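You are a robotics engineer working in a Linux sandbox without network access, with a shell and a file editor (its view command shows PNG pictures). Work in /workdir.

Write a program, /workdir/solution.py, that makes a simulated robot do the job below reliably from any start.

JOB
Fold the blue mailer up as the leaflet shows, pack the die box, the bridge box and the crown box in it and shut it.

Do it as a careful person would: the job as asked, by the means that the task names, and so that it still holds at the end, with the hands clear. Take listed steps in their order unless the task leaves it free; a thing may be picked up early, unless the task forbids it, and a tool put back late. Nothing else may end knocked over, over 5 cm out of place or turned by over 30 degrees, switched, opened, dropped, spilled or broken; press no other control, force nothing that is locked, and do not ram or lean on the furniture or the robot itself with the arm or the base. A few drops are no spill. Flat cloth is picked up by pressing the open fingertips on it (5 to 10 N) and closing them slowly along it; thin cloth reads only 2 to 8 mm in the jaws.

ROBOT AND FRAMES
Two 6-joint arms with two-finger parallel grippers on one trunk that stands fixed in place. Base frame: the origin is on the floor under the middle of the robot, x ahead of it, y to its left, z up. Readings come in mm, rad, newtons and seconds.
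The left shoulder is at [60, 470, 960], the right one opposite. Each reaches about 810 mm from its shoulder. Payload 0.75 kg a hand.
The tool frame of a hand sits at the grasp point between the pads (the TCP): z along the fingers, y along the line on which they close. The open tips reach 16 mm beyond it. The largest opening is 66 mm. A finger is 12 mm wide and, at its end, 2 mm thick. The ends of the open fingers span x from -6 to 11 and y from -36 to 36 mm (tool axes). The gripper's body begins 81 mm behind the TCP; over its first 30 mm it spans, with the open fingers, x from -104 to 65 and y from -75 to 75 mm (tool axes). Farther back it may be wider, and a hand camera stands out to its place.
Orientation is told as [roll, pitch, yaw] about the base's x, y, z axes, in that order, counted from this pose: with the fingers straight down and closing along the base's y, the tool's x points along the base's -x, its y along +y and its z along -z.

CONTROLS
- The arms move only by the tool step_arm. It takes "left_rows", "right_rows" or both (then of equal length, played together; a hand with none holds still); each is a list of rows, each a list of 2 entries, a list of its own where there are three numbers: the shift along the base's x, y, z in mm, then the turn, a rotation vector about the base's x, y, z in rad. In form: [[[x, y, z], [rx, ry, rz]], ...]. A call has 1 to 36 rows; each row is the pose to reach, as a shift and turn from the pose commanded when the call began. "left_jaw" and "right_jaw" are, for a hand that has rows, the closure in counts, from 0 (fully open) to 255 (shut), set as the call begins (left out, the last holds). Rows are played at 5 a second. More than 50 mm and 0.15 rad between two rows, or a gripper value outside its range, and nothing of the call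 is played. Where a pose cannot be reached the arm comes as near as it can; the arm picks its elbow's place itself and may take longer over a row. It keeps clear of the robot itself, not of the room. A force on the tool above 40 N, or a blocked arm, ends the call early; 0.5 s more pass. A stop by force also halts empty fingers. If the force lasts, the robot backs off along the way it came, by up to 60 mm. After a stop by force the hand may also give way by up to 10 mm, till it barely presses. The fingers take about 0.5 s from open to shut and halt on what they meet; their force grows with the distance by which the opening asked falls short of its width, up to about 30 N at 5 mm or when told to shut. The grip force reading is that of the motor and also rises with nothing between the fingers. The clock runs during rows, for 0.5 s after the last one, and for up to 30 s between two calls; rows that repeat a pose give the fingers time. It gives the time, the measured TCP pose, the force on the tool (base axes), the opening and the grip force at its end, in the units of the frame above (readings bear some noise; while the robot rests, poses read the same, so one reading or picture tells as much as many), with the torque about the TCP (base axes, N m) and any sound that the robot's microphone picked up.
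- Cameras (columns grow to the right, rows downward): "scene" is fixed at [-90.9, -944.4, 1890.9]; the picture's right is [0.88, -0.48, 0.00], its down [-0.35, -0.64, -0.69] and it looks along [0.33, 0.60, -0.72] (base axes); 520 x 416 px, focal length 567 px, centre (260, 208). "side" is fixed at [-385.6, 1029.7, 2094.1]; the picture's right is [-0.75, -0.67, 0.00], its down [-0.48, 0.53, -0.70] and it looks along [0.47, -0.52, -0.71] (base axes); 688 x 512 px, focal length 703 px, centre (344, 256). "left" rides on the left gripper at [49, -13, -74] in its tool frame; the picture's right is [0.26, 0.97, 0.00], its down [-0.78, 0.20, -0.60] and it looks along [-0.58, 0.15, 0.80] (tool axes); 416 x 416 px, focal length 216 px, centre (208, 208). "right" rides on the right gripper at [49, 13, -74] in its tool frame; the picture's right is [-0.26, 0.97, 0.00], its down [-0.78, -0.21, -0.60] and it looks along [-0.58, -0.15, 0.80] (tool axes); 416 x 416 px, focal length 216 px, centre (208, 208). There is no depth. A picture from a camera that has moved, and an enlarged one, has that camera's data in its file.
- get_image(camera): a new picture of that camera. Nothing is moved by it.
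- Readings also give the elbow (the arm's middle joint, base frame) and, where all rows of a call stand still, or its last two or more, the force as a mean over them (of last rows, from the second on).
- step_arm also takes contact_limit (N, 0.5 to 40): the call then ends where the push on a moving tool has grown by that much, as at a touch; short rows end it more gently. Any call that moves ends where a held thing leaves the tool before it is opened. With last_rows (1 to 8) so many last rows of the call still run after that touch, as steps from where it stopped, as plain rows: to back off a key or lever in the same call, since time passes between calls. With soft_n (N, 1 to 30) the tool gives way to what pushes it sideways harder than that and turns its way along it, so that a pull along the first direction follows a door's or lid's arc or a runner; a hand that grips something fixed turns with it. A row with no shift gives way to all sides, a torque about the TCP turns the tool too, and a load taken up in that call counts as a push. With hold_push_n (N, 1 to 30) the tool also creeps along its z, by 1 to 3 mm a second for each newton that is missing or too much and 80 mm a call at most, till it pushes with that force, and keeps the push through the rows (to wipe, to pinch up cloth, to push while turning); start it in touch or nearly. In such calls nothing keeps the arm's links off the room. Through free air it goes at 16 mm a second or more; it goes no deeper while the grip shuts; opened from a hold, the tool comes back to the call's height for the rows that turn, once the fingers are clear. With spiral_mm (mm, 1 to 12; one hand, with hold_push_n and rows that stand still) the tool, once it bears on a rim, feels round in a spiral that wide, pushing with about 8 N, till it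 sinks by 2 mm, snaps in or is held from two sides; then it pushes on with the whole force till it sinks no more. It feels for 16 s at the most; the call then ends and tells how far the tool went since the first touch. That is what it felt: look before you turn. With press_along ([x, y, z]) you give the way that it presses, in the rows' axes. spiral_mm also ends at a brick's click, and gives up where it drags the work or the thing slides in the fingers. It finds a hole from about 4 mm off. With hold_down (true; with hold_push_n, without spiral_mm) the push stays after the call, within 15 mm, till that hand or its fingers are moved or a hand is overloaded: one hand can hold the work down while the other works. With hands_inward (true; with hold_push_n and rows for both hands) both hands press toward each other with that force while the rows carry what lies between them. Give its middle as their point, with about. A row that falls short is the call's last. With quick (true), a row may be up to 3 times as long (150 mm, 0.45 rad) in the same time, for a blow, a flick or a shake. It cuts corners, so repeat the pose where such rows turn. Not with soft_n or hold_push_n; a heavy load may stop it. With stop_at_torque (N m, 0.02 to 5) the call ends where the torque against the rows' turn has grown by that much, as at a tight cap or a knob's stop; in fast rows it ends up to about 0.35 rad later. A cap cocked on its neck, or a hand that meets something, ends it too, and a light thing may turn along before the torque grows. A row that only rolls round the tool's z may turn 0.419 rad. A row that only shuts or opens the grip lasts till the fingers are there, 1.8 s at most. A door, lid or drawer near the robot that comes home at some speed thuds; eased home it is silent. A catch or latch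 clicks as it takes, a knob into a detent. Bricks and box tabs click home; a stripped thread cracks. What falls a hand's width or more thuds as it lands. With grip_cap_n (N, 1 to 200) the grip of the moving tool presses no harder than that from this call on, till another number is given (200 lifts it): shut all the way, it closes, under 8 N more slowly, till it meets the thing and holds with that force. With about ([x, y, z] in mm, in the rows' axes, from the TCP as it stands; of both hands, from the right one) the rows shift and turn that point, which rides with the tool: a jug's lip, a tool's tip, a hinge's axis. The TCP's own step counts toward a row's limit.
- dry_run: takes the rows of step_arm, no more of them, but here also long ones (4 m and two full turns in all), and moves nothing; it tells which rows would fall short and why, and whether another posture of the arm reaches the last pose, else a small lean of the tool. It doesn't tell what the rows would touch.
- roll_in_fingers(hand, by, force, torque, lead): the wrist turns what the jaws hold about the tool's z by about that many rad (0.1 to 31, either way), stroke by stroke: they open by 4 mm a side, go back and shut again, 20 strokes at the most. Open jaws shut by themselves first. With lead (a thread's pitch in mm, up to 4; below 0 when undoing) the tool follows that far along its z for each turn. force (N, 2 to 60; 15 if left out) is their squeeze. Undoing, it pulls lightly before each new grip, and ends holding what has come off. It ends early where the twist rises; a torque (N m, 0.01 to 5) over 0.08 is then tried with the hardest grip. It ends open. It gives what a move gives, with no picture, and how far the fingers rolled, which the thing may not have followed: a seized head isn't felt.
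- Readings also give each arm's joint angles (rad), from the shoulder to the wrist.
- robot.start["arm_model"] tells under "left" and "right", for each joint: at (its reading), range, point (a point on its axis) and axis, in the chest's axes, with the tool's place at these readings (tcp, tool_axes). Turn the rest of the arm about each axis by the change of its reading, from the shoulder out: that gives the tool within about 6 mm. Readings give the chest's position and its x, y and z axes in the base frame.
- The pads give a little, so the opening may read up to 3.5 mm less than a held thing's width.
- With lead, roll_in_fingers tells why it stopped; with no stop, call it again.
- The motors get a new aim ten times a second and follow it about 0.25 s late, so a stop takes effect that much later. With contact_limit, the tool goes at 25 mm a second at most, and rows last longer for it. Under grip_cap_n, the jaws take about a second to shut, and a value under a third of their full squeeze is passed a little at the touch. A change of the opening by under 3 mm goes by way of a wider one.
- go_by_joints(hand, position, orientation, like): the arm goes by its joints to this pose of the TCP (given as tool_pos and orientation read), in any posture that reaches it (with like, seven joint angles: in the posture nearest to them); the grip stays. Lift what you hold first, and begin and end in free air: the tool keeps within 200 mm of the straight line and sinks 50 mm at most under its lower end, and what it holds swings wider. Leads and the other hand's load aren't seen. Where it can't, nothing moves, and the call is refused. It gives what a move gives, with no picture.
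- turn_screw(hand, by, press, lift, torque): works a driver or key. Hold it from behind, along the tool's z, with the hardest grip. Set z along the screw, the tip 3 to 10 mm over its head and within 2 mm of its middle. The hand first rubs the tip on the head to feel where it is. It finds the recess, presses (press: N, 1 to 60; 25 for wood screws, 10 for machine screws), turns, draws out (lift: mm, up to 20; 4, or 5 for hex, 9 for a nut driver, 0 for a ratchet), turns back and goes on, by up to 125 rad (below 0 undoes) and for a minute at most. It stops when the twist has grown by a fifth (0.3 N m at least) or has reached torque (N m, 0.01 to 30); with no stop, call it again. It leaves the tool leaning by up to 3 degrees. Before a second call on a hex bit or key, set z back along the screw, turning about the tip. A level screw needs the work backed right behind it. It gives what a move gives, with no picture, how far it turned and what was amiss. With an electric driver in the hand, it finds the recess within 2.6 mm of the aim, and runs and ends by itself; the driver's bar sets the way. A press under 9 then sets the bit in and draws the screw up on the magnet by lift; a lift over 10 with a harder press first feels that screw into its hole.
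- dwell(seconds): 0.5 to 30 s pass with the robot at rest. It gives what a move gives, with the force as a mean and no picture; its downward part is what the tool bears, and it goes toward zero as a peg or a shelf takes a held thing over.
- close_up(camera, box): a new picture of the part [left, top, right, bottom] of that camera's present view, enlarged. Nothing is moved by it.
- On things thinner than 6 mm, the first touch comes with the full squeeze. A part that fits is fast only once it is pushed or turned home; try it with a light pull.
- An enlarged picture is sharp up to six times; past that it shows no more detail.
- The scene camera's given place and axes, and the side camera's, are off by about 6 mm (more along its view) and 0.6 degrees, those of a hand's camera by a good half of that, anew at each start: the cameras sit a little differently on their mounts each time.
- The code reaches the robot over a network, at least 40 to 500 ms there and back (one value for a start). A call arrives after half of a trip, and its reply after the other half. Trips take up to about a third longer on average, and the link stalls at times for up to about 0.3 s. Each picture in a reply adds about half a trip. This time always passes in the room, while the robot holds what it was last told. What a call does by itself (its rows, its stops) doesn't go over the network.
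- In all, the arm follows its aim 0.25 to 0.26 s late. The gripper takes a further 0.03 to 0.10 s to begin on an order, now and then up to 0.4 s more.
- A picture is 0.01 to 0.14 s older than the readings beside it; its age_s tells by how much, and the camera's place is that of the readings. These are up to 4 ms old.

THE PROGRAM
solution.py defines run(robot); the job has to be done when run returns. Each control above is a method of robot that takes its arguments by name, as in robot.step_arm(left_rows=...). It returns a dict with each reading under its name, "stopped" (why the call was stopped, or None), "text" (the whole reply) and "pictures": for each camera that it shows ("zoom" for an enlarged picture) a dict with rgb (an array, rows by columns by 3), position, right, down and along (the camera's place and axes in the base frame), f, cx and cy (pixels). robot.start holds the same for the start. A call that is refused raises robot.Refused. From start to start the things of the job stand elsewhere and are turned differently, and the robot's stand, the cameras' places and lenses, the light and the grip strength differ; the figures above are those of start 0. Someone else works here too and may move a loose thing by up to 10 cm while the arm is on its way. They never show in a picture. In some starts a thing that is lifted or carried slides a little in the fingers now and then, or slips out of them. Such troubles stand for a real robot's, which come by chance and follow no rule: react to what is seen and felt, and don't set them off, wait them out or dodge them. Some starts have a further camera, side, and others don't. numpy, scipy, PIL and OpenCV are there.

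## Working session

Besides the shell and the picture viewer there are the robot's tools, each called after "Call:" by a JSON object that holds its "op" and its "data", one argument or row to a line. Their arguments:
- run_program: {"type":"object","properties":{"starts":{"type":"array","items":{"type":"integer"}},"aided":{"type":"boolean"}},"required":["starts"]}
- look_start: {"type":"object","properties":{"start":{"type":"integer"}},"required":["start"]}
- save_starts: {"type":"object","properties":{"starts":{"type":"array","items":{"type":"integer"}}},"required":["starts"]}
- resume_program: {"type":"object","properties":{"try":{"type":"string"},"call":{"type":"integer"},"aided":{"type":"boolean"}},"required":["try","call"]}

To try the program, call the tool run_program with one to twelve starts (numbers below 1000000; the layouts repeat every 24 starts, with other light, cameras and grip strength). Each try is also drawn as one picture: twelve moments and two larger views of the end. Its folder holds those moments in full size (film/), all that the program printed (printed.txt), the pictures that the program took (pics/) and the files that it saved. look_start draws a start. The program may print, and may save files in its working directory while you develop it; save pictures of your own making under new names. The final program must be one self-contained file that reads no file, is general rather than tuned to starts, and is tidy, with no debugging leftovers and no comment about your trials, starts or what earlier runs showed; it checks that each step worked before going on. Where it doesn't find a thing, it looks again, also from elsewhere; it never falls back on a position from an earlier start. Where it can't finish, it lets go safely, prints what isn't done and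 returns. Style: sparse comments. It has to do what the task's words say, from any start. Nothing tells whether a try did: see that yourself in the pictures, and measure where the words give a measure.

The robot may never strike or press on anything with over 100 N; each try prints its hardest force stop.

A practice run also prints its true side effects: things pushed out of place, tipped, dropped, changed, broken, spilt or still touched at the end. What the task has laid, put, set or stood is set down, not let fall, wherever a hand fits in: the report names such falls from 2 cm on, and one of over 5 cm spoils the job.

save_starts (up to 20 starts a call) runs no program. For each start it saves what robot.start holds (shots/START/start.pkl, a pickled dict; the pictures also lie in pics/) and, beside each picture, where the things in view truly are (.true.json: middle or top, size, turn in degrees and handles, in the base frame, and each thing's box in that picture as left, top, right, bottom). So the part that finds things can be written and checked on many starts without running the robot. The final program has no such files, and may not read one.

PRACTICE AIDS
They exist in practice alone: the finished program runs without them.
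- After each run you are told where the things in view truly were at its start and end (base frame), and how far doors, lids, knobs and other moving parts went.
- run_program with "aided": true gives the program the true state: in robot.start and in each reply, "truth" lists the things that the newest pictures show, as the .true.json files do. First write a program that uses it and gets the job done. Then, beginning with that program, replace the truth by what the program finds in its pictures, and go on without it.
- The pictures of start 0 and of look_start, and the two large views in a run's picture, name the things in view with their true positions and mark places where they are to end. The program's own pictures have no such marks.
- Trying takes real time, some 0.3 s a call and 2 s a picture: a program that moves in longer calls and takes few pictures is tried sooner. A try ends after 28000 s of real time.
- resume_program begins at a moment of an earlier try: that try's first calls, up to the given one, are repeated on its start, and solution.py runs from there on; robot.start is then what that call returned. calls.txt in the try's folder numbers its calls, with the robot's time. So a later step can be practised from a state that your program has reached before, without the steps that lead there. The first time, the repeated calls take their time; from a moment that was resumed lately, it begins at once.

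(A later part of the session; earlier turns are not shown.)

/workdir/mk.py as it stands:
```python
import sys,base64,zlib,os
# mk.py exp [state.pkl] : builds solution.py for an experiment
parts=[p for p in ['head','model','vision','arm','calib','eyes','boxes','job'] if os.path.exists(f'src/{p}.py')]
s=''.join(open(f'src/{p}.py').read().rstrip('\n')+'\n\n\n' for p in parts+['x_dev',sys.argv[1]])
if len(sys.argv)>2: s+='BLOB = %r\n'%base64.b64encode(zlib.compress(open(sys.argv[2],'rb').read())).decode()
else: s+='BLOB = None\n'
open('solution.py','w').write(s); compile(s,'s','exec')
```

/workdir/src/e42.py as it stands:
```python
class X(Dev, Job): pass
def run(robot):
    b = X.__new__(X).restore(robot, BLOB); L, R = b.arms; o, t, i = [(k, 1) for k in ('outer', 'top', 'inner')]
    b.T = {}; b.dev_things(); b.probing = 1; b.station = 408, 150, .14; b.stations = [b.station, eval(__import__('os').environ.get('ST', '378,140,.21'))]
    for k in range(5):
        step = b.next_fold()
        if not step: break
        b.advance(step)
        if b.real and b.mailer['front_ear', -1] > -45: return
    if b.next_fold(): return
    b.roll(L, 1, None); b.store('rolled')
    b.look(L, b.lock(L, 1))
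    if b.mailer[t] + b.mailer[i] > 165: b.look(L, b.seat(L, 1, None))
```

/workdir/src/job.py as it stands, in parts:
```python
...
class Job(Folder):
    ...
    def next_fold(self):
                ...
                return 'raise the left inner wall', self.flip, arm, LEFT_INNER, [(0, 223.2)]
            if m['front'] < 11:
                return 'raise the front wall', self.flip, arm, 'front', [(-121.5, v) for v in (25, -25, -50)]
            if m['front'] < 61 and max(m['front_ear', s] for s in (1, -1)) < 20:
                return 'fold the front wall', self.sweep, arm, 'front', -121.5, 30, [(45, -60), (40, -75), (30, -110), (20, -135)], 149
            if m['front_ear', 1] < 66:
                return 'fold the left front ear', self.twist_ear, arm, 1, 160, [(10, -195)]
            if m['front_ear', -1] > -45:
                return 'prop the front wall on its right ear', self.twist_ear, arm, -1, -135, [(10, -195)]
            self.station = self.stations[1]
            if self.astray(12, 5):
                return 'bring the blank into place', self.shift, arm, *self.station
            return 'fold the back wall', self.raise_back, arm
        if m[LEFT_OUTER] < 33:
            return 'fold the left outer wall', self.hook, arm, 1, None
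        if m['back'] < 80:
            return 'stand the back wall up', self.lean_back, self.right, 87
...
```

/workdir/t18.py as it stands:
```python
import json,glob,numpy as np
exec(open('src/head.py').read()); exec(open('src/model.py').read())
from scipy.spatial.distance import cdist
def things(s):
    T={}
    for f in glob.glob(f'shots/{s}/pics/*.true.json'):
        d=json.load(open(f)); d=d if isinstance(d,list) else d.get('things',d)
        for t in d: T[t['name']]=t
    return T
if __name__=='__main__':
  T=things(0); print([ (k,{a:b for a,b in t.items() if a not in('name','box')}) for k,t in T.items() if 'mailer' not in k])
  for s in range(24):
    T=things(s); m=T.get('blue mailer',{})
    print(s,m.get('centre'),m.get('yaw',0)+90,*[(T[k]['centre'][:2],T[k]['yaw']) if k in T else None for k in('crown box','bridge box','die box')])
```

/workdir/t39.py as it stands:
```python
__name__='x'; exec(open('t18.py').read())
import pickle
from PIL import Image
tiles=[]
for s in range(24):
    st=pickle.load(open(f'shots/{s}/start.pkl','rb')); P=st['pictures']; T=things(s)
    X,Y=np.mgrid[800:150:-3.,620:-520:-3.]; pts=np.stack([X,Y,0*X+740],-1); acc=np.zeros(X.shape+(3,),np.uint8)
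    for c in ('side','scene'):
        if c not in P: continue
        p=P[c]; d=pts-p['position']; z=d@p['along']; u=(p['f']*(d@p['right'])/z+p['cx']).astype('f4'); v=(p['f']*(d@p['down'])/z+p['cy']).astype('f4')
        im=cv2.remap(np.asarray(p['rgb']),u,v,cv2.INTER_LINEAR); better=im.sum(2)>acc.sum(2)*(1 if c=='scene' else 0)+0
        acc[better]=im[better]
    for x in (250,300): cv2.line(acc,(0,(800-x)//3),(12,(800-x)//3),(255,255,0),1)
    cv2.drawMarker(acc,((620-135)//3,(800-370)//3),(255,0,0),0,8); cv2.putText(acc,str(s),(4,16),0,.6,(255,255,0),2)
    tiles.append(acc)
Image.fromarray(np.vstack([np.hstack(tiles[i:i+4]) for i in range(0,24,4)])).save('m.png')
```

View /workdir/m.png

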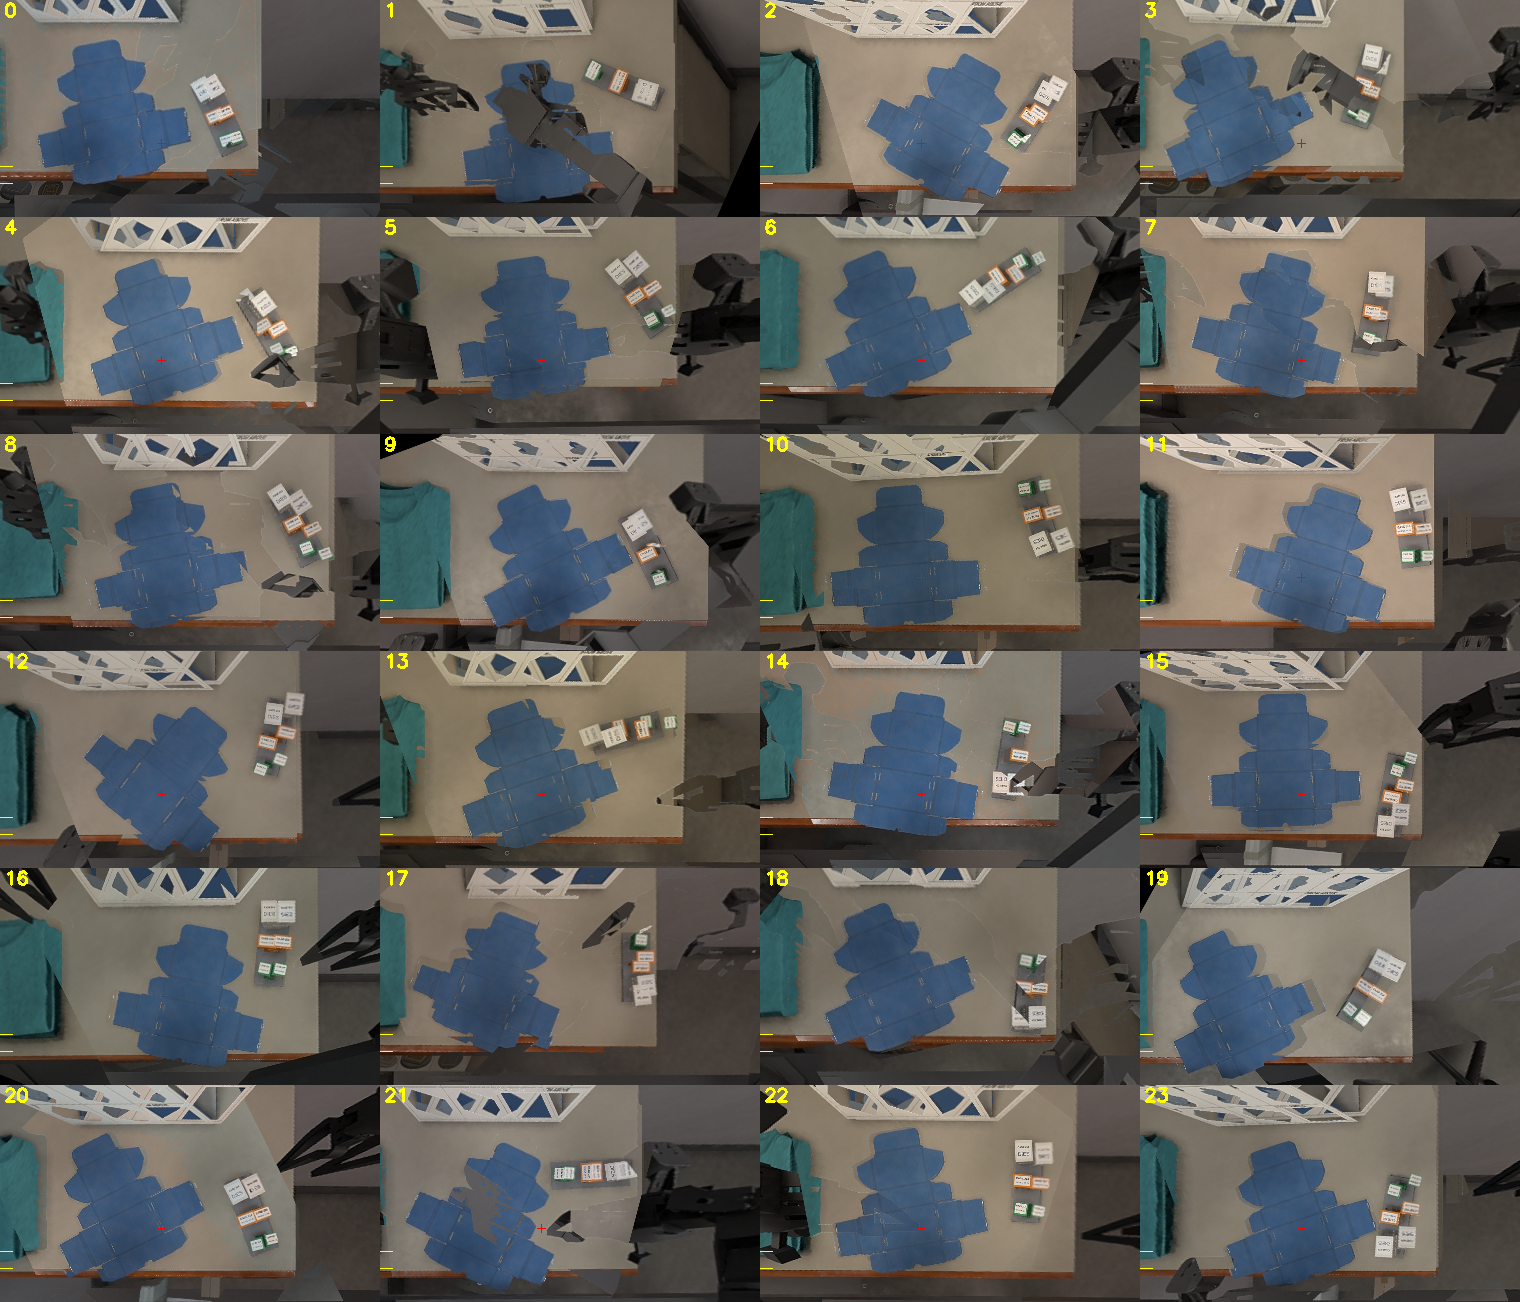

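```bash
cd /workdir; sed -i "s/'378,140,.21'/'368,120,.1'/; s/range(5)/range(7)/" src/e42.py; python mk.py e42 runs/073_start22/state_132.pkl; python mock.py | tail -40
```

```text
prop the front wall on its right ear
     left z[0.03, -0.0, -1.0]>[0.03, 0.0, -1.0] x[ 0. -1.  0.] other at[  10. -195.    5.] z[0.33, 0.62, -0.71] gap 23
   MOCK call 141 hands 17 apart
  look t 35
bring the blank into place
  look t 50
fold the back wall
       Counter({'the joints': 4, "body ('front_ear', 1)": 2, 'the platform': 2, 'the table': 1, 'body front': 1})
       Counter({'the joints': 9, "finger ('front_ear', 1)": 1})
       Counter({'the joints': 4, "body ('front_ear', 1)": 2, 'the platform': 2, 'the table': 1, 'body front': 1})
       Counter({'the joints': 10})
break 72 80
     right z[-0.15, 0.88, -0.45]>[-0.02, 0.88, -0.47] x[-0.3 -0.5 -0.8] other at[40.6 90.4 49.9] z[0.72, -0.16, -0.68] gap 104
   MOCK call 168 left platform [389. 212. 813.]
  look t 82
fold the left outer wall
     left z[0.0, -0.58, -0.81]>[0.0, -0.05, -1.0] x[-1. -0.  0.] other at[ 69.8 -74.   31.9] z[-0.18, 0.88, -0.44] gap 40
hook 50
  look t 104
stand the back wall up
  look t 109
fold the left wall top
     left z[0.17, -0.22, -0.96]>[0.17, -0.05, -0.98] x[ 0.   1.  -0.2] other at[ 58.4 -74.   34.5] z[-0.02, 0.88, -0.47] gap 106
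  look t 131
     left z[0.21, -0.2, -0.96]>[0.21, -0.03, -0.98] x[1.  0.  0.2] other at[ 58.4 -74.   34.5] z[-0.02, 0.88, -0.47] gap 105
   MOCK call 204 left body near ('inner', 1)
   MOCK call 205 left body near ('inner', 1)
   MOCK call 206 left body near ('inner', 1)
  look t 160
     left z[0.17, 0.0, -0.98]>[0.17, 0.0, -0.98] x[-0.  1.  0.] other at[ 58.4 -74.   34.5] z[-0.02, 0.88, -0.47] gap 106
  look t 172
```

```bash
cd /workdir; sed -i "s/self.twist_ear, arm, -1, -135, \[(10, -195)\]/self.twist_ear, arm, -1, -135, [(40, -200)]/" src/job.py; python mk.py e42 runs/073_start22/state_132.pkl; python mock.py | head -5
```

```text
prop the front wall on its right ear
     left z[0.03, -0.0, -1.0]>[0.03, 0.0, -1.0] x[-0.  1. -0.] other at[  40.  -200.     4.7] z[0.12, 0.63, -0.77] gap 35
  look t 30
bring the blank into place
  look t 45
```

Call:
{"op": "resume_program", "data": {
  "try": "097_start22",
  "call": 132,
  "aided": true
}}

```text
start 22: the program crashed; ended at 327 s after 17 calls; force stops 0; side effects: case mailer right inner is still touched; picture: runs/098_start22/film.png
truly, at the start (base frame, mm): blue mailer middle [374.0, 163.0, 741.0], turned -80.0 degrees; die box middle [587.0, -188.0, 755.0], turned -87.0 degrees; blue mailer inside top [378.0, 164.0, 743.0], turned -80.0 degrees; bridge box middle [502.0, -183.0, 754.0], turned -94.0 degrees; crown box middle [422.0, -178.0, 754.0], turned -100.0 degrees; blue mailer front wall middle [286.0, 148.0, 741.0], turned to 0.0 degrees (shut 90.0, open 0.0); blue mailer right front ear middle [306.0, 40.0, 741.0], turned to -0.0 degrees (shut 90.0, open 0.0); blue mailer right outer wall middle [395.0, 44.0, 741.0], turned to -0.0 degrees (shut 90.0, open 0.0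); blue mailer right wall top middle [401.0, 9.0, 741.0], turned to 0.0 degrees (shut 90.0, open 0.0); blue mailer back wall middle [461.0, 179.0, 741.0], turned to 0.0 degrees (shut 90.0, open 0.0); blue mailer left front ear middle [268.0, 256.0, 741.0], turned to -0.0 degrees (shut 90.0, open 0.0); blue mailer right back ear middle [479.0, 70.0, 741.0], turned to 0.0 degrees (shut 90.0, open 0.0); blue mailer left outer wall middle [353.0, 282.0, 741.0], turned to -0.0 degrees (shut 90.0, open 0.0); blue mailer right inner wall middle [407.0, -26.0, 741.0], turned to 0.0 degrees (shut 90.0, open 0.0); blue mailer left wall top middle [346.0, 318.0, 741.0], turned to 0.0 degrees (shut 90.0, open 0.0); blue mailer left back ear middle [441.0, 287.0, 741.0], turned to 0.0 degrees (shut 90.0, open 0.0)
truly, at the end (base frame, mm): blue mailer middle [414.0, 157.0, 742.0], turned -83.0 degrees; die box middle [587.0, -188.0, 755.0], turned -87.0 degrees; blue mailer inside top [418.0, 157.0, 744.0], turned -83.0 degrees; bridge box middle [502.0, -183.0, 754.0], turned -94.0 degrees; crown box middle [422.0, -178.0, 754.0], turned -100.0 degrees; blue mailer right inner wall middle [438.0, -34.0, 741.0], turned to 0.9 degrees (shut 90.0, open 0.0); blue mailer right wall top middle [433.0, 1.0, 742.0], turned to 0.3 degrees (shut 90.0, open 0.0); blue mailer right outer wall middle [429.0, 37.0, 742.0], turned to -1.7 degrees (shut 90.0, open 0.0); blue mailer right back ear middle [515.0, 58.0, 743.0], turned to 0.5 degrees (shut 90.0, open 0.0); blue mailer left front ear middle [367.0, 242.0, 776.0], turned to 78.3 degrees (shut 90.0, open 0.0); dispatch board middle [507.0, -183.0, 742.0], turned -93.0 degrees; blue mailer front wall middle [353.0, 149.0, 774.0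], turned to 81.6 degrees (shut 90.0, open 0.0); blue mailer left back ear middle [491.0, 254.0, 767.0], turned to 85.8 degrees (shut 90.0, open 0.0); blue mailer right front ear middle [342.0, 53.0, 770.0], turned to -68.0 degrees (shut 90.0, open 0.0); blue mailer left outer wall middle [399.0, 277.0, 742.0], turned to 0.4 degrees (shut 90.0, open 0.0); blue mailer right lid wing middle [602.0, 78.0, 743.0], turned to 0.5 degrees (shut 90.0, open 0.0)
truly, parts that move: blue mailer front wall turns from 90 (shut) to 0 (open) degrees: 0 at the start, 0 to 89.2 on the way, 81.6 at the end; blue mailer right front ear turns from 90 (shut) to 0 (open) degrees: -0 at the start, -135.4 to 4.2 on the way, -68 at the end; blue mailer right outer wall turns from 90 (shut) to 0 (open) degrees: -0 at the start, -1.7 to 0.4 on the way, -1.7 at the end; blue mailer right wall top turns from 90 (shut) to 0 (open) degrees: 0 at the start, -0.3 to 1.3 on the way, 0.3 at the end; blue mailer back wall turns from 90 (shut) to 0 (open) degrees: 0 at the start, -0.2 to 0 on the way, -0 at the end; blue mailer left front ear turns from 90 (shut) to 0 (open) degrees: -0 at the start, -1.4 to 157.3 on the way, 78.3 at the end; blue mailer right back ear turns from 90 (shut) to 0 (open) degrees: 0 at the start, 0 to 0.6 on the way, 0.5 at the end; blue mailer left outer wall turns from 90 (shut) to 0 (open) degrees: -0 at the start, -0.1 to 0.4 on the way, 0.4 at the end
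prop the front wall on its right ear
     left z[0.03, -0.0, -1.0]>[0.03, 0.0, -1.0] x[-0.  1. -0.] other at[  40.  -200.     4.7] z[0.12, 0.63, -0.77] gap 35
Traceback (most recent call last):
  File "solution.py", line 1647, in run
    b.advance(step)
    ~~~~~~~~~^^^^^^
  File "solution.py", line 1501, in advance
    self.look(self.left, moved)
    ~~~~~~~~~^^^^^^^^^^^^^^^^^^
  File "solution.py", line 1547, in look
    m = super().look(*a, **k); self.store(str(self.calls), quiet=True); return m
  File "solution.py", line 1048, in look
    estimate(m, seen, sigma)
    ~~~~~~~~^^^^^^^^^^^^^^^^
  File "solution.py", line 418, in estimate
    mailer.angle[i] = expected[i] + offsets[np.argmax(scores)]
                                            ~~~~~~~~~^^^^^^^^
ValueError: attempt to get argmax of an empty sequence
```

```bash
cd /workdir; cat src/vision.py; cat src/eyes.py
```

```text
# ---------------------------------------------------------------- seeing the mailer
class View:
    """A picture, its camera's pose, and how unsure that pose is (6 x 6: shift, turn)."""

    def __init__(self, picture):
        self.rgb = np.asarray(picture['rgb'])
        self.f, self.cx, self.cy = picture['f'], picture['cx'], picture['cy']
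        self.p = np.array(picture['position'], float)
        axes = np.column_stack([picture['right'], picture['down'], picture['along']])
        self.R = Rotation.from_matrix(axes).as_matrix()
        self.cov = np.diag([6.0] * 3 + [0.01] * 3) ** 2
        self.height, self.width = self.rgb.shape[:2]
        r, g, b = cv2.GaussianBlur(self.rgb.astype(np.float32), (0, 0), 0.7).transpose(2, 0, 1)
        plain = (b < 1.1 * r) & (b > 0.6 * r) & (g > 45)
        ratio = np.median(b[plain] / r[plain]) if plain.sum() > 500 else 0.85
        self.blue = b - ratio * r
        self.tint = self.blue / (b + 8) * np.clip((b - 1.02 * g) / (0.12 * b + 1), 0, 1)
        self.dim = g < 0.75 * np.percentile(g, 85)
        self.cover([])

    def cover(self, balls):
        """Marks what the arms may hide; they are given as groups of balls: centres and radius."""
        mask = np.zeros(self.tint.shape, np.uint8)
        for centres, radius in balls:
            px, c = self.project(centres)
            for centre, depth in zip(px[c[:, 2] > 15], c[c[:, 2] > 15, 2]):
                cv2.circle(mask, centre.astype(int).tolist(), int(radius * self.f / depth), 1, -1)
        self.dark = (mask & (self.tint < 0.2) & self.dim).astype(np.float32)
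        self.votes = np.where(self.tint > 0.25, 1, self.dark - 1)[::2, ::2]

    def project(self, X):
        c = (X - self.p) @ self.R
        depth = np.maximum(c[..., 2], 1e-3)
        return np.stack([self.cx + self.f * c[..., 0] / depth, self.cy + self.f * c[..., 1] / depth], -1), c

    def ray(self, x, y):
        x, y = np.asarray(x, float), np.asarray(y, float)
        return np.stack([(x - self.cx) / self.f, (y - self.cy) / self.f, np.ones_like(x)], -1) @ self.R.T

    def on_plane(self, x, y, z):
        d = self.ray(x, y)
        return self.p + d * ((z - self.p[2]) / d[..., 2])[..., None]

    def within(self, px, border=2):
        return ((px[..., 0] > border) & (px[..., 0] < self.width - border)
                & (px[..., 1] > border) & (px[..., 1] < self.height - border))

    def sample(self, image, px):
        px = (px - 0.5).astype(np.float32)
        shape = px.shape[:-1]
        px = px.reshape(shape[0], -1, 2)
        out = cv2.remap(image, px, None, cv2.INTER_LINEAR, borderMode=cv2.BORDER_REPLICATE)
        return out.reshape(shape + image.shape[2:])


def cast(frames, eye, X, own):
    """For sight lines to the points X: is another panel in front of them, is one behind."""
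    Rs, ps = frames
    front = np.zeros(len(X), bool)
    behind = np.zeros(len(X), bool)
    length = np.linalg.norm(X - eye, axis=1)
    for i in range(len(NAMES)):
        e = (eye - ps[i]) @ Rs[i]
        d = (X - eye) @ Rs[i]
        t = (np.sign(e[2]) * CARD / 2 - e[2]) / np.where(np.abs(d[:, 2]) < 1e-6, 1e-6, d[:, 2])
        uv = e[:2] + d[:, :2] * t[:, None]
        gap = (t - 1) * length
        other = (own != i) & (t > 0)
        front |= other & (gap < -1.0) & _inside(i, uv, 1.0)
        behind |= other & (gap > 1.0) & _inside(i, uv, 1.5)
    return front, behind


def edges_in_view(mailer, view, frames=None):
    """The edge samples that this view should show: panel, place, pixel, outward normal, card behind."""
    Rs, ps = frames = frames or mailer.frames()
    panel, crease = EDGES[:, 0].astype(int), EDGES[:, 5].astype(int)
    R = Rs[panel]
    X = ps[panel] + np.einsum('nij,nj->ni', R[:, :, :2], EDGES[:, 1:3])
    sight = view.p - X
    facing = (sight * R[:, :, 2]).sum(1) / np.linalg.norm(sight, axis=1)
    X = X + np.sign(facing)[:, None] * R[:, :, 2] * CARD / 2
    out = np.einsum('nij,nj->ni', R[:, :, :2], EDGES[:, 3:5])
    px, c = view.project(X)
    folded = (crease == 0) | ((np.abs(mailer.angle[crease]) > 0.8) & (facing < 0))
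    keep = np.flatnonzero(folded & (np.abs(facing) > 0.12) & (c[:, 2] > 30) & view.within(px))
    front, behind = cast(frames, view.p, X[keep], panel[keep])
    keep, behind = keep[~front], behind[~front]
    X, px, out = X[keep], px[keep], out[keep]
    along = view.project(X + 0.5 * np.cross(R[keep, :, 2], out))[0] - px
    normal = along[:, ::-1] * [1, -1] / (np.linalg.norm(along, axis=1)[:, None] + 1e-9)
    normal *= np.sign(((view.project(X + 0.5 * out)[0] - px) * normal).sum(1))[:, None]
    return panel[keep], X, px, normal, behind | (crease[keep] > 0)


def find_edges(view, px, normal, either, reach):
    """Along each normal, the offset in pixels of the likeliest edge of blue card, and its strength."""
    steps = np.arange(-reach - 3, reach + 4.0)
    line = px[:, None] + normal[:, None] * steps[:, None]
    blue, tint = view.sample(view.blue, line), view.sample(view.tint, line)
    drop = (blue[:, 2:-4] - blue[:, 4:-2]) / (np.maximum(blue[:, 1:-5], blue[:, 5:-1]) + 10)
    drop = np.where(either[:, None], np.maximum(drop, -0.7 * drop), drop)
    dark = view.sample(view.dark, line)
    good = (np.maximum(tint[:, :-6], tint[:, 1:-5]) > 0.25) & view.within(line[:, 3:-3], 1)
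    good &= np.minimum(dark[:, 6:], view.sample(view.dark, line + 5 * normal[:, None])[:, 6:]) < 0.5
    peak = np.zeros_like(good)
    peak[:, 1:-1] = (drop[:, 1:-1] >= drop[:, :-2]) & (drop[:, 1:-1] > drop[:, 2:])
    score = np.minimum(drop, 0.35) * good * peak * np.exp(-0.7 * (steps[3:-3] / reach) ** 2)
    k = np.clip(score.argmax(1), 1, score.shape[1] - 2)
    n = np.arange(len(k))
    a, b, c = drop[n, k - 1], drop[n, k], drop[n, k + 1]
    offset = steps[3:-3][k] + np.clip(0.5 * (a - c) / np.minimum(a - 2 * b + c, -1e-6), -0.5, 0.5)
    return offset, np.where(score[n, k] > 0.02, np.clip((b - 0.06) / 0.16, 0, 1), 0)


def fit(mailer, views, sigma, reaches=(12, 8, 5, 3, 2, 1.5, 1.5), trust=np.ones(len(NAMES))):
    """Moves the mailer and the views' cameras till the model's edges lie on the pictures' edges.

    sigma: how unsure shift (3), turn (3) and the creases are beforehand. reaches: search widths in mm.
    Returns how unsure they are afterwards; each view gets its cov and the share of edges found."""
    count = 5 + len(NAMES)
    size = count + 6 * len(views)
    prior = np.zeros((size, size))
    prior[:count, :count] = np.diag(1 / np.maximum(sigma, 1e-5) ** 2)
    for k, view in enumerate(views):
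        at = slice(count + 6 * k, count + 6 * k + 6)
        prior[at, at] = np.linalg.inv(view.cov)
    moved = np.zeros(size)
    for reach in reaches:
        Rs, ps = frames = mailer.frames()
        axes = np.einsum('nij,nj->ni', Rs, AXIS)[1:]
        pivots = (ps + np.einsum('nij,nj->ni', Rs, PIVOT))[1:]
        rows, offsets, weights, scales, owners = [], [], [], [], []
        for k, view in enumerate(views):
            panel, X, px, normal, either = edges_in_view(mailer, view, frames)
            view.found, view.expected = np.zeros((2, len(NAMES)))
            if len(X) < 5:
                continue
            view.expected = np.bincount(panel, view.sample(view.dark, (px + 3 * normal)[:, None])[:, 0] < 0.5, len(NAMES))
            c = view.project(X)[1]
            mm = c[:, 2] / view.f
            offset, strength = find_edges(view, px, normal, either, int(np.clip(reach / np.median(mm), 2.5, 40)))
            pull = np.column_stack([normal, -(normal * c[:, :2]).sum(1) / c[:, 2]]) @ view.R.T
            J = np.zeros((len(X), size))
            J[:, :3], J[:, 3:6] = pull, np.cross(X - mailer.p, pull)
            J[:, 6:count] = np.einsum('nji,ni->nj', np.cross(axes, X[:, None] - pivots), pull) * MOVES[panel, 1:]
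            J[:, count + 6 * k:count + 6 * k + 6] = -np.hstack([pull, np.cross(X - view.p, pull)])
            rows.append(J)
            offsets.append(offset * mm)
            weights.append(trust[panel] * strength / (1.2 ** 2 + mm ** 2))
            scales.append(np.maximum(0.4 * reach, 0.8 * mm))
            owners.append((view, panel, strength))
        if not rows:
            return np.asarray(sigma)
        J, offset, weight, scale = map(np.concatenate, (rows, offsets, weights, scales))
        step = np.zeros(size)
        for _ in range(4):
            robust = 1 / (1 + ((offset - J @ step) / scale) ** 2) ** 2
            Jw = J * (weight * robust)[:, None]
            H = Jw.T @ J + prior
            step = np.linalg.solve(H, Jw.T @ offset - prior @ moved)
        moved += step
        mailer.p, mailer.R = mailer.p + step[:3], turn(step[3:6]) @ mailer.R
        mailer.angle[1:] += step[6:count]
        for k, view in enumerate(views):
            s = step[count + 6 * k:count + 6 * k + 6]
            view.p, view.R = view.p + s[:3], turn(s[3:]) @ view.R
        for view, panel, strength in owners:
            view.found = np.bincount(panel, (strength > 0.3) * (robust[:len(panel)] > 0.2), len(NAMES))
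            robust = robust[len(panel):]
    cov = np.linalg.inv(H)
    for k, view in enumerate(views):
        view.cov_after = cov[count + 6 * k:count + 6 * k + 6, count + 6 * k:count + 6 * k + 6]
    return np.sqrt(np.diag(cov)[:count])


def agreement(mailer, views):
    """How well the model explains the pictures: edges where it has them, and blue all over its silhouette."""
    Rs, ps = frames = mailer.frames()
    total = 0
    for view in views:
        _, X, px, normal, either = edges_in_view(mailer, view, frames)
        if len(X) < 5:
            continue
        mm = np.linalg.norm(mailer.p - view.p) / view.f
        offset, strength = find_edges(view, px, normal, either, int(max(3, 3 / mm)))
        total += (strength * np.exp(-0.5 * (offset * mm) ** 2 / (1.5 ** 2 + mm ** 2))).sum()
        total -= 0.25 * (view.sample(view.dark, px[:, None]) < 0.5).sum()
        shape = np.zeros(view.votes.shape, np.uint8)
        for R, p, outline in zip(Rs, ps, OUTLINE):
            corners, c = view.project(p + outline @ R[:, :2].T)
            if c[:, 2].min() > 10:
                cv2.fillPoly(shape, [np.round(4 * corners - 4).astype(np.int32)], 1, shift=3)
        total += (view.votes * shape).sum() * (2 * mm) ** 2 / 80
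    return total


def estimate(mailer, views, sigma):
    """Like fit, but creases that are very unsure are first tried over their whole range."""
    loose = np.r_[False, sigma[6:] > 0.07]
    fit(mailer, [copy.copy(view) for view in views], np.where(np.r_[[False] * 5, loose], 0, sigma),
        trust=1.0 - MOVES[:, loose].any(1))
    expected = mailer.angle.copy()
    for i in np.tile(np.flatnonzero(loose), 1 + (loose.sum() > 1)):
        offsets = np.arange(-3 * sigma[5 + i], 3 * sigma[5 + i], 0.05)
        offsets = offsets[expected[i] + offsets > -0.15]
        scores = []
        for offset in offsets:
            mailer.angle[i] = expected[i] + offset
            scores.append(agreement(mailer, views) - 1.5 * (offset / sigma[5 + i]) ** 2)
        mailer.angle[i] = expected[i] + offsets[np.argmax(scores)]
    fit(mailer, views, np.minimum(sigma, np.r_[3, 3, 3, np.full(len(NAMES) + 2, 0.04)]), reaches=(4, 3, 2, 1.5))
    # Pictures tell angles only to some degrees, so small departures from what was expected count for little.
    change = mailer.angle - expected
    mailer.angle = expected + change * np.clip(np.abs(change) / 0.2, 0.2, 1)


def unsure(shift=0.0, yaw=0.0, lift=0.0, tilt=0.0, creases=0.0, **named):
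    """The sigma for fit, from mm and degrees."""
    sigma = np.r_[shift, shift, lift, np.radians([tilt, tilt, yaw]), np.full(len(NAMES) - 1, np.radians(creases))]
    for i, name in enumerate(NAMES):
        kind = name if isinstance(name, str) else name[0]
        if kind in named:
            sigma[5 + i] = np.radians(named[kind])
    return sigma


def locate(mailer, views, yaws, scale=4.0):
    """Searches the whole table for the mailer's silhouette; gives the best match and how well it matches."""
    xs, ys = np.arange(-100, 1000, scale), np.arange(-600, 900, scale)
    grid = np.stack(np.broadcast_arrays(xs[:, None], ys, TABLE + CARD), -1)
    maps = []
    for view in views:
        px, c = view.project(grid)
        seen = view.within(px) & (c[..., 2] > 30)
        px = np.clip(px, -5, 2000)
        blue, hidden = view.sample(view.tint, px) > 0.25, view.sample(view.dark, px) > 0.5
        maps.append((seen * np.where(blue, 1, np.where(hidden, -0.1, -1))).astype(np.float32))
    half, best = int(330 / scale), (-1, mailer)
    for yaw in yaws:
        trial = mailer.copy()
        trial.R = turn([0, 0, yaw])
        Rs, ps = trial.frames()
        score, area = 0, 0
        for view, seen in zip(views, maps):
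            shape = np.zeros((2 * half + 1, 2 * half + 1), np.uint8)
            for R, p, outline in zip(Rs, ps, OUTLINE):
                d = p + outline @ R[:, :2].T - view.p
                flat = view.p + d * ((TABLE + CARD - view.p[2]) / np.minimum(d[:, 2:], -20)) - trial.p
                cv2.fillConvexPoly(shape, np.round(flat[:, 1::-1] / scale + half).astype(np.int32), 1)
            rim = cv2.dilate(shape, np.ones((9, 9), np.uint8)) - shape
            score = score + cv2.filter2D(seen, -1, shape.astype(np.float32), borderType=cv2.BORDER_CONSTANT)
            score = score - cv2.filter2D(np.maximum(seen, 0), -1, rim.astype(np.float32), borderType=cv2.BORDER_CONSTANT)
            area += int(shape.sum())
        i, j = np.unravel_index(score.argmax(), score.shape)
        if score[i, j] / area > best[0]:
            trial.p = np.array([xs[i], ys[j], TABLE + CARD / 2])
            best = score[i, j] / area, trial
    return best[1], best[0]




def share_found(views):
    return sum(view.found.sum() for view in views) / (sum(view.expected.sum() for view in views) + 30)
# ---------------------------------------------------------------- looking
GAZE = unit([-0.4, 0, 0.92])
EYE = np.array([46.0, 0, -90])


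def bearing(vector):
    return np.degrees(np.arctan2(vector[1], vector[0]))


class Watcher(Body):
    """The robot with its cameras and what it knows of the mailer."""

    def __init__(self, robot):
        super().__init__(robot)
        self.fixed = {name: View(picture) for name, picture in robot.start['pictures'].items()
                      if name in ('scene', 'side')}
        self.trusted = set()
        self.mailer = Mailer(380, 200, 0)

    def hand_view(self, arm):
        picture = self.call('get_image', camera=arm.name)['pictures'][arm.name]
        view = View(picture)
        view.place = arm.camera(picture)
        p, R = arm.tool(arm.q + arm.offset)
        cp, cR = mounted(view.place, arm.mount)
        view.p, view.R = p + R @ cp, R @ cR
        view.cov = np.diag([0.7] * 3 + [0.003] * 3) ** 2
        view.cover(self.left.balls() + self.right.balls())
        return view

    def fixed_view(self, name, centre=None, radius=None):
        """A fixed camera's picture, whole or enlarged round a point."""
        known = self.fixed[name]
        if centre is None:
            view = View(self.call('get_image', camera=name)['pictures'][name])
        else:
            px, c = known.project(centre)
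            size = np.array([known.width, known.height])
            half = min(radius * known.f / c[2] / known.height, 0.5) * size
            px = np.clip(px, half, size - half)
            box = [int(k) for k in (*(px - half), *(px + half))]
            view = View(self.call('close_up', camera=name, box=box)['pictures']['zoom'])
        view.p, view.R = known.p.copy(), known.R.copy()
        view.cov = np.diag([1.0] * 3 + [0.0005] * 3) ** 2
        view.cover(self.left.balls() + self.right.balls())
        return view

    def viewpoint(self, arm, R, target, distance):
        """A pose with these axes from which the hand's camera sees the target, drawn back till it is in reach."""
        p = target - R @ (EYE + GAZE * distance)
        while arm.joints(p, R)[2] < 0.55:
            p = p + 10 * unit(arm.shoulder + [150, 0, -50] - p)
        return p, R

    def park(self, *arms):
        self.move({arm: [self.parking(arm)] for arm in arms})

    def parking(self, arm):
        return np.array([350, 70 + 480 * arm.side, 930.0]), pointing(-70 * arm.side)

    def find_blank(self):
        for arm in self.arms:
            self.jump(arm, *self.parking(arm))
        self.move({arm: [arm.aim] for arm in self.arms}, jaws={arm: OPEN for arm in self.arms})
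        for y in (None, 400, 250):
            if y:
                self.move({self.left: [((300, y, 1020), pointing(-40))]})
            for views in ([self.fixed_view(name) for name in self.fixed], [self.hand_view(self.left)]):
                self.mailer, score = locate(self.mailer, views, np.radians(np.arange(-180, 180, 6)))
                if score > 0.45:
                    return
        raise Trouble('the blank was not found')

    def align(self, view, shift, twist):
        """Corrects a poorly known camera by the flat blank; tells whether enough of that was seen."""
        m = self.mailer
        seen, _ = locate(m, [view], m.yaw + np.radians([-8, -4, 0, 4, 8]))
        if np.linalg.norm(seen.p - m.p) < 130:
            spin = turn([0, 0, m.yaw - seen.yaw])
            view.p, view.R = m.p + spin @ (view.p - seen.p), spin @ view.R
        view.cov = np.diag([shift] * 3 + [twist] * 3) ** 2
        fit(m, [view], unsure(), reaches=(25, 20, 15, 12, 8, 5, 3, 2, 1.5, 1.5))
        return view.found.sum() > max(100, 0.45 * view.expected.sum())

    def calibrate(self):
        """Pictures of the flat blank from several poses tell where hands and cameras truly are."""
        poses = {self.left: [(-70, 90, 0), (-90, 55, -100), (-110, 75, 0), (-30, 70, 60), (0, 90, 0)],
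                 self.right: [(70, 90, 0), (70, 58, 100), (90, 75, 20), (60, 60, -80), (40, 85, 0)]}
        for attempt in range(3):
            shots, views = [], {arm: [] for arm in self.arms}
            for k in range(5):
                self.move({arm: [self.viewpoint(arm, pointing(*poses[arm][k]),
                                                self.mailer.p + [40, 90 * arm.side, 0], 250 + 30 * attempt)]
                           for arm in self.arms}, rest=1)
                for arm in self.arms:
                    view = self.hand_view(arm)
                    views[arm].append(view)
                    if self.align(view, 25, 0.06):
                        shots.append((arm, arm.q, view.place, view))
            fingers = {}
            for arm in self.arms:
                fingers[arm], arm.mount = finger_errors(views[arm], views[arm][0].place)
            misfit = adjust(self.arms, self.mailer, shots, fingers) if shots else []
            good = [shot[0] for shot, error in zip(shots, misfit) if error < 2]
            print('calibration misfit', np.round(misfit, 1))
            if min(good.count(arm) for arm in self.arms) >= 4:
                break
            self.find_blank()
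        else:
            raise Trouble('the arms could not be calibrated')

    def calibrate_fixed(self):
        for name, known in self.fixed.items():
            view = self.fixed_view(name, self.mailer.at(70, 0, 0), 270)
            if self.align(view, 20, 0.02):
                known.p, known.R = view.p, view.R
                self.trusted.add(name)
```

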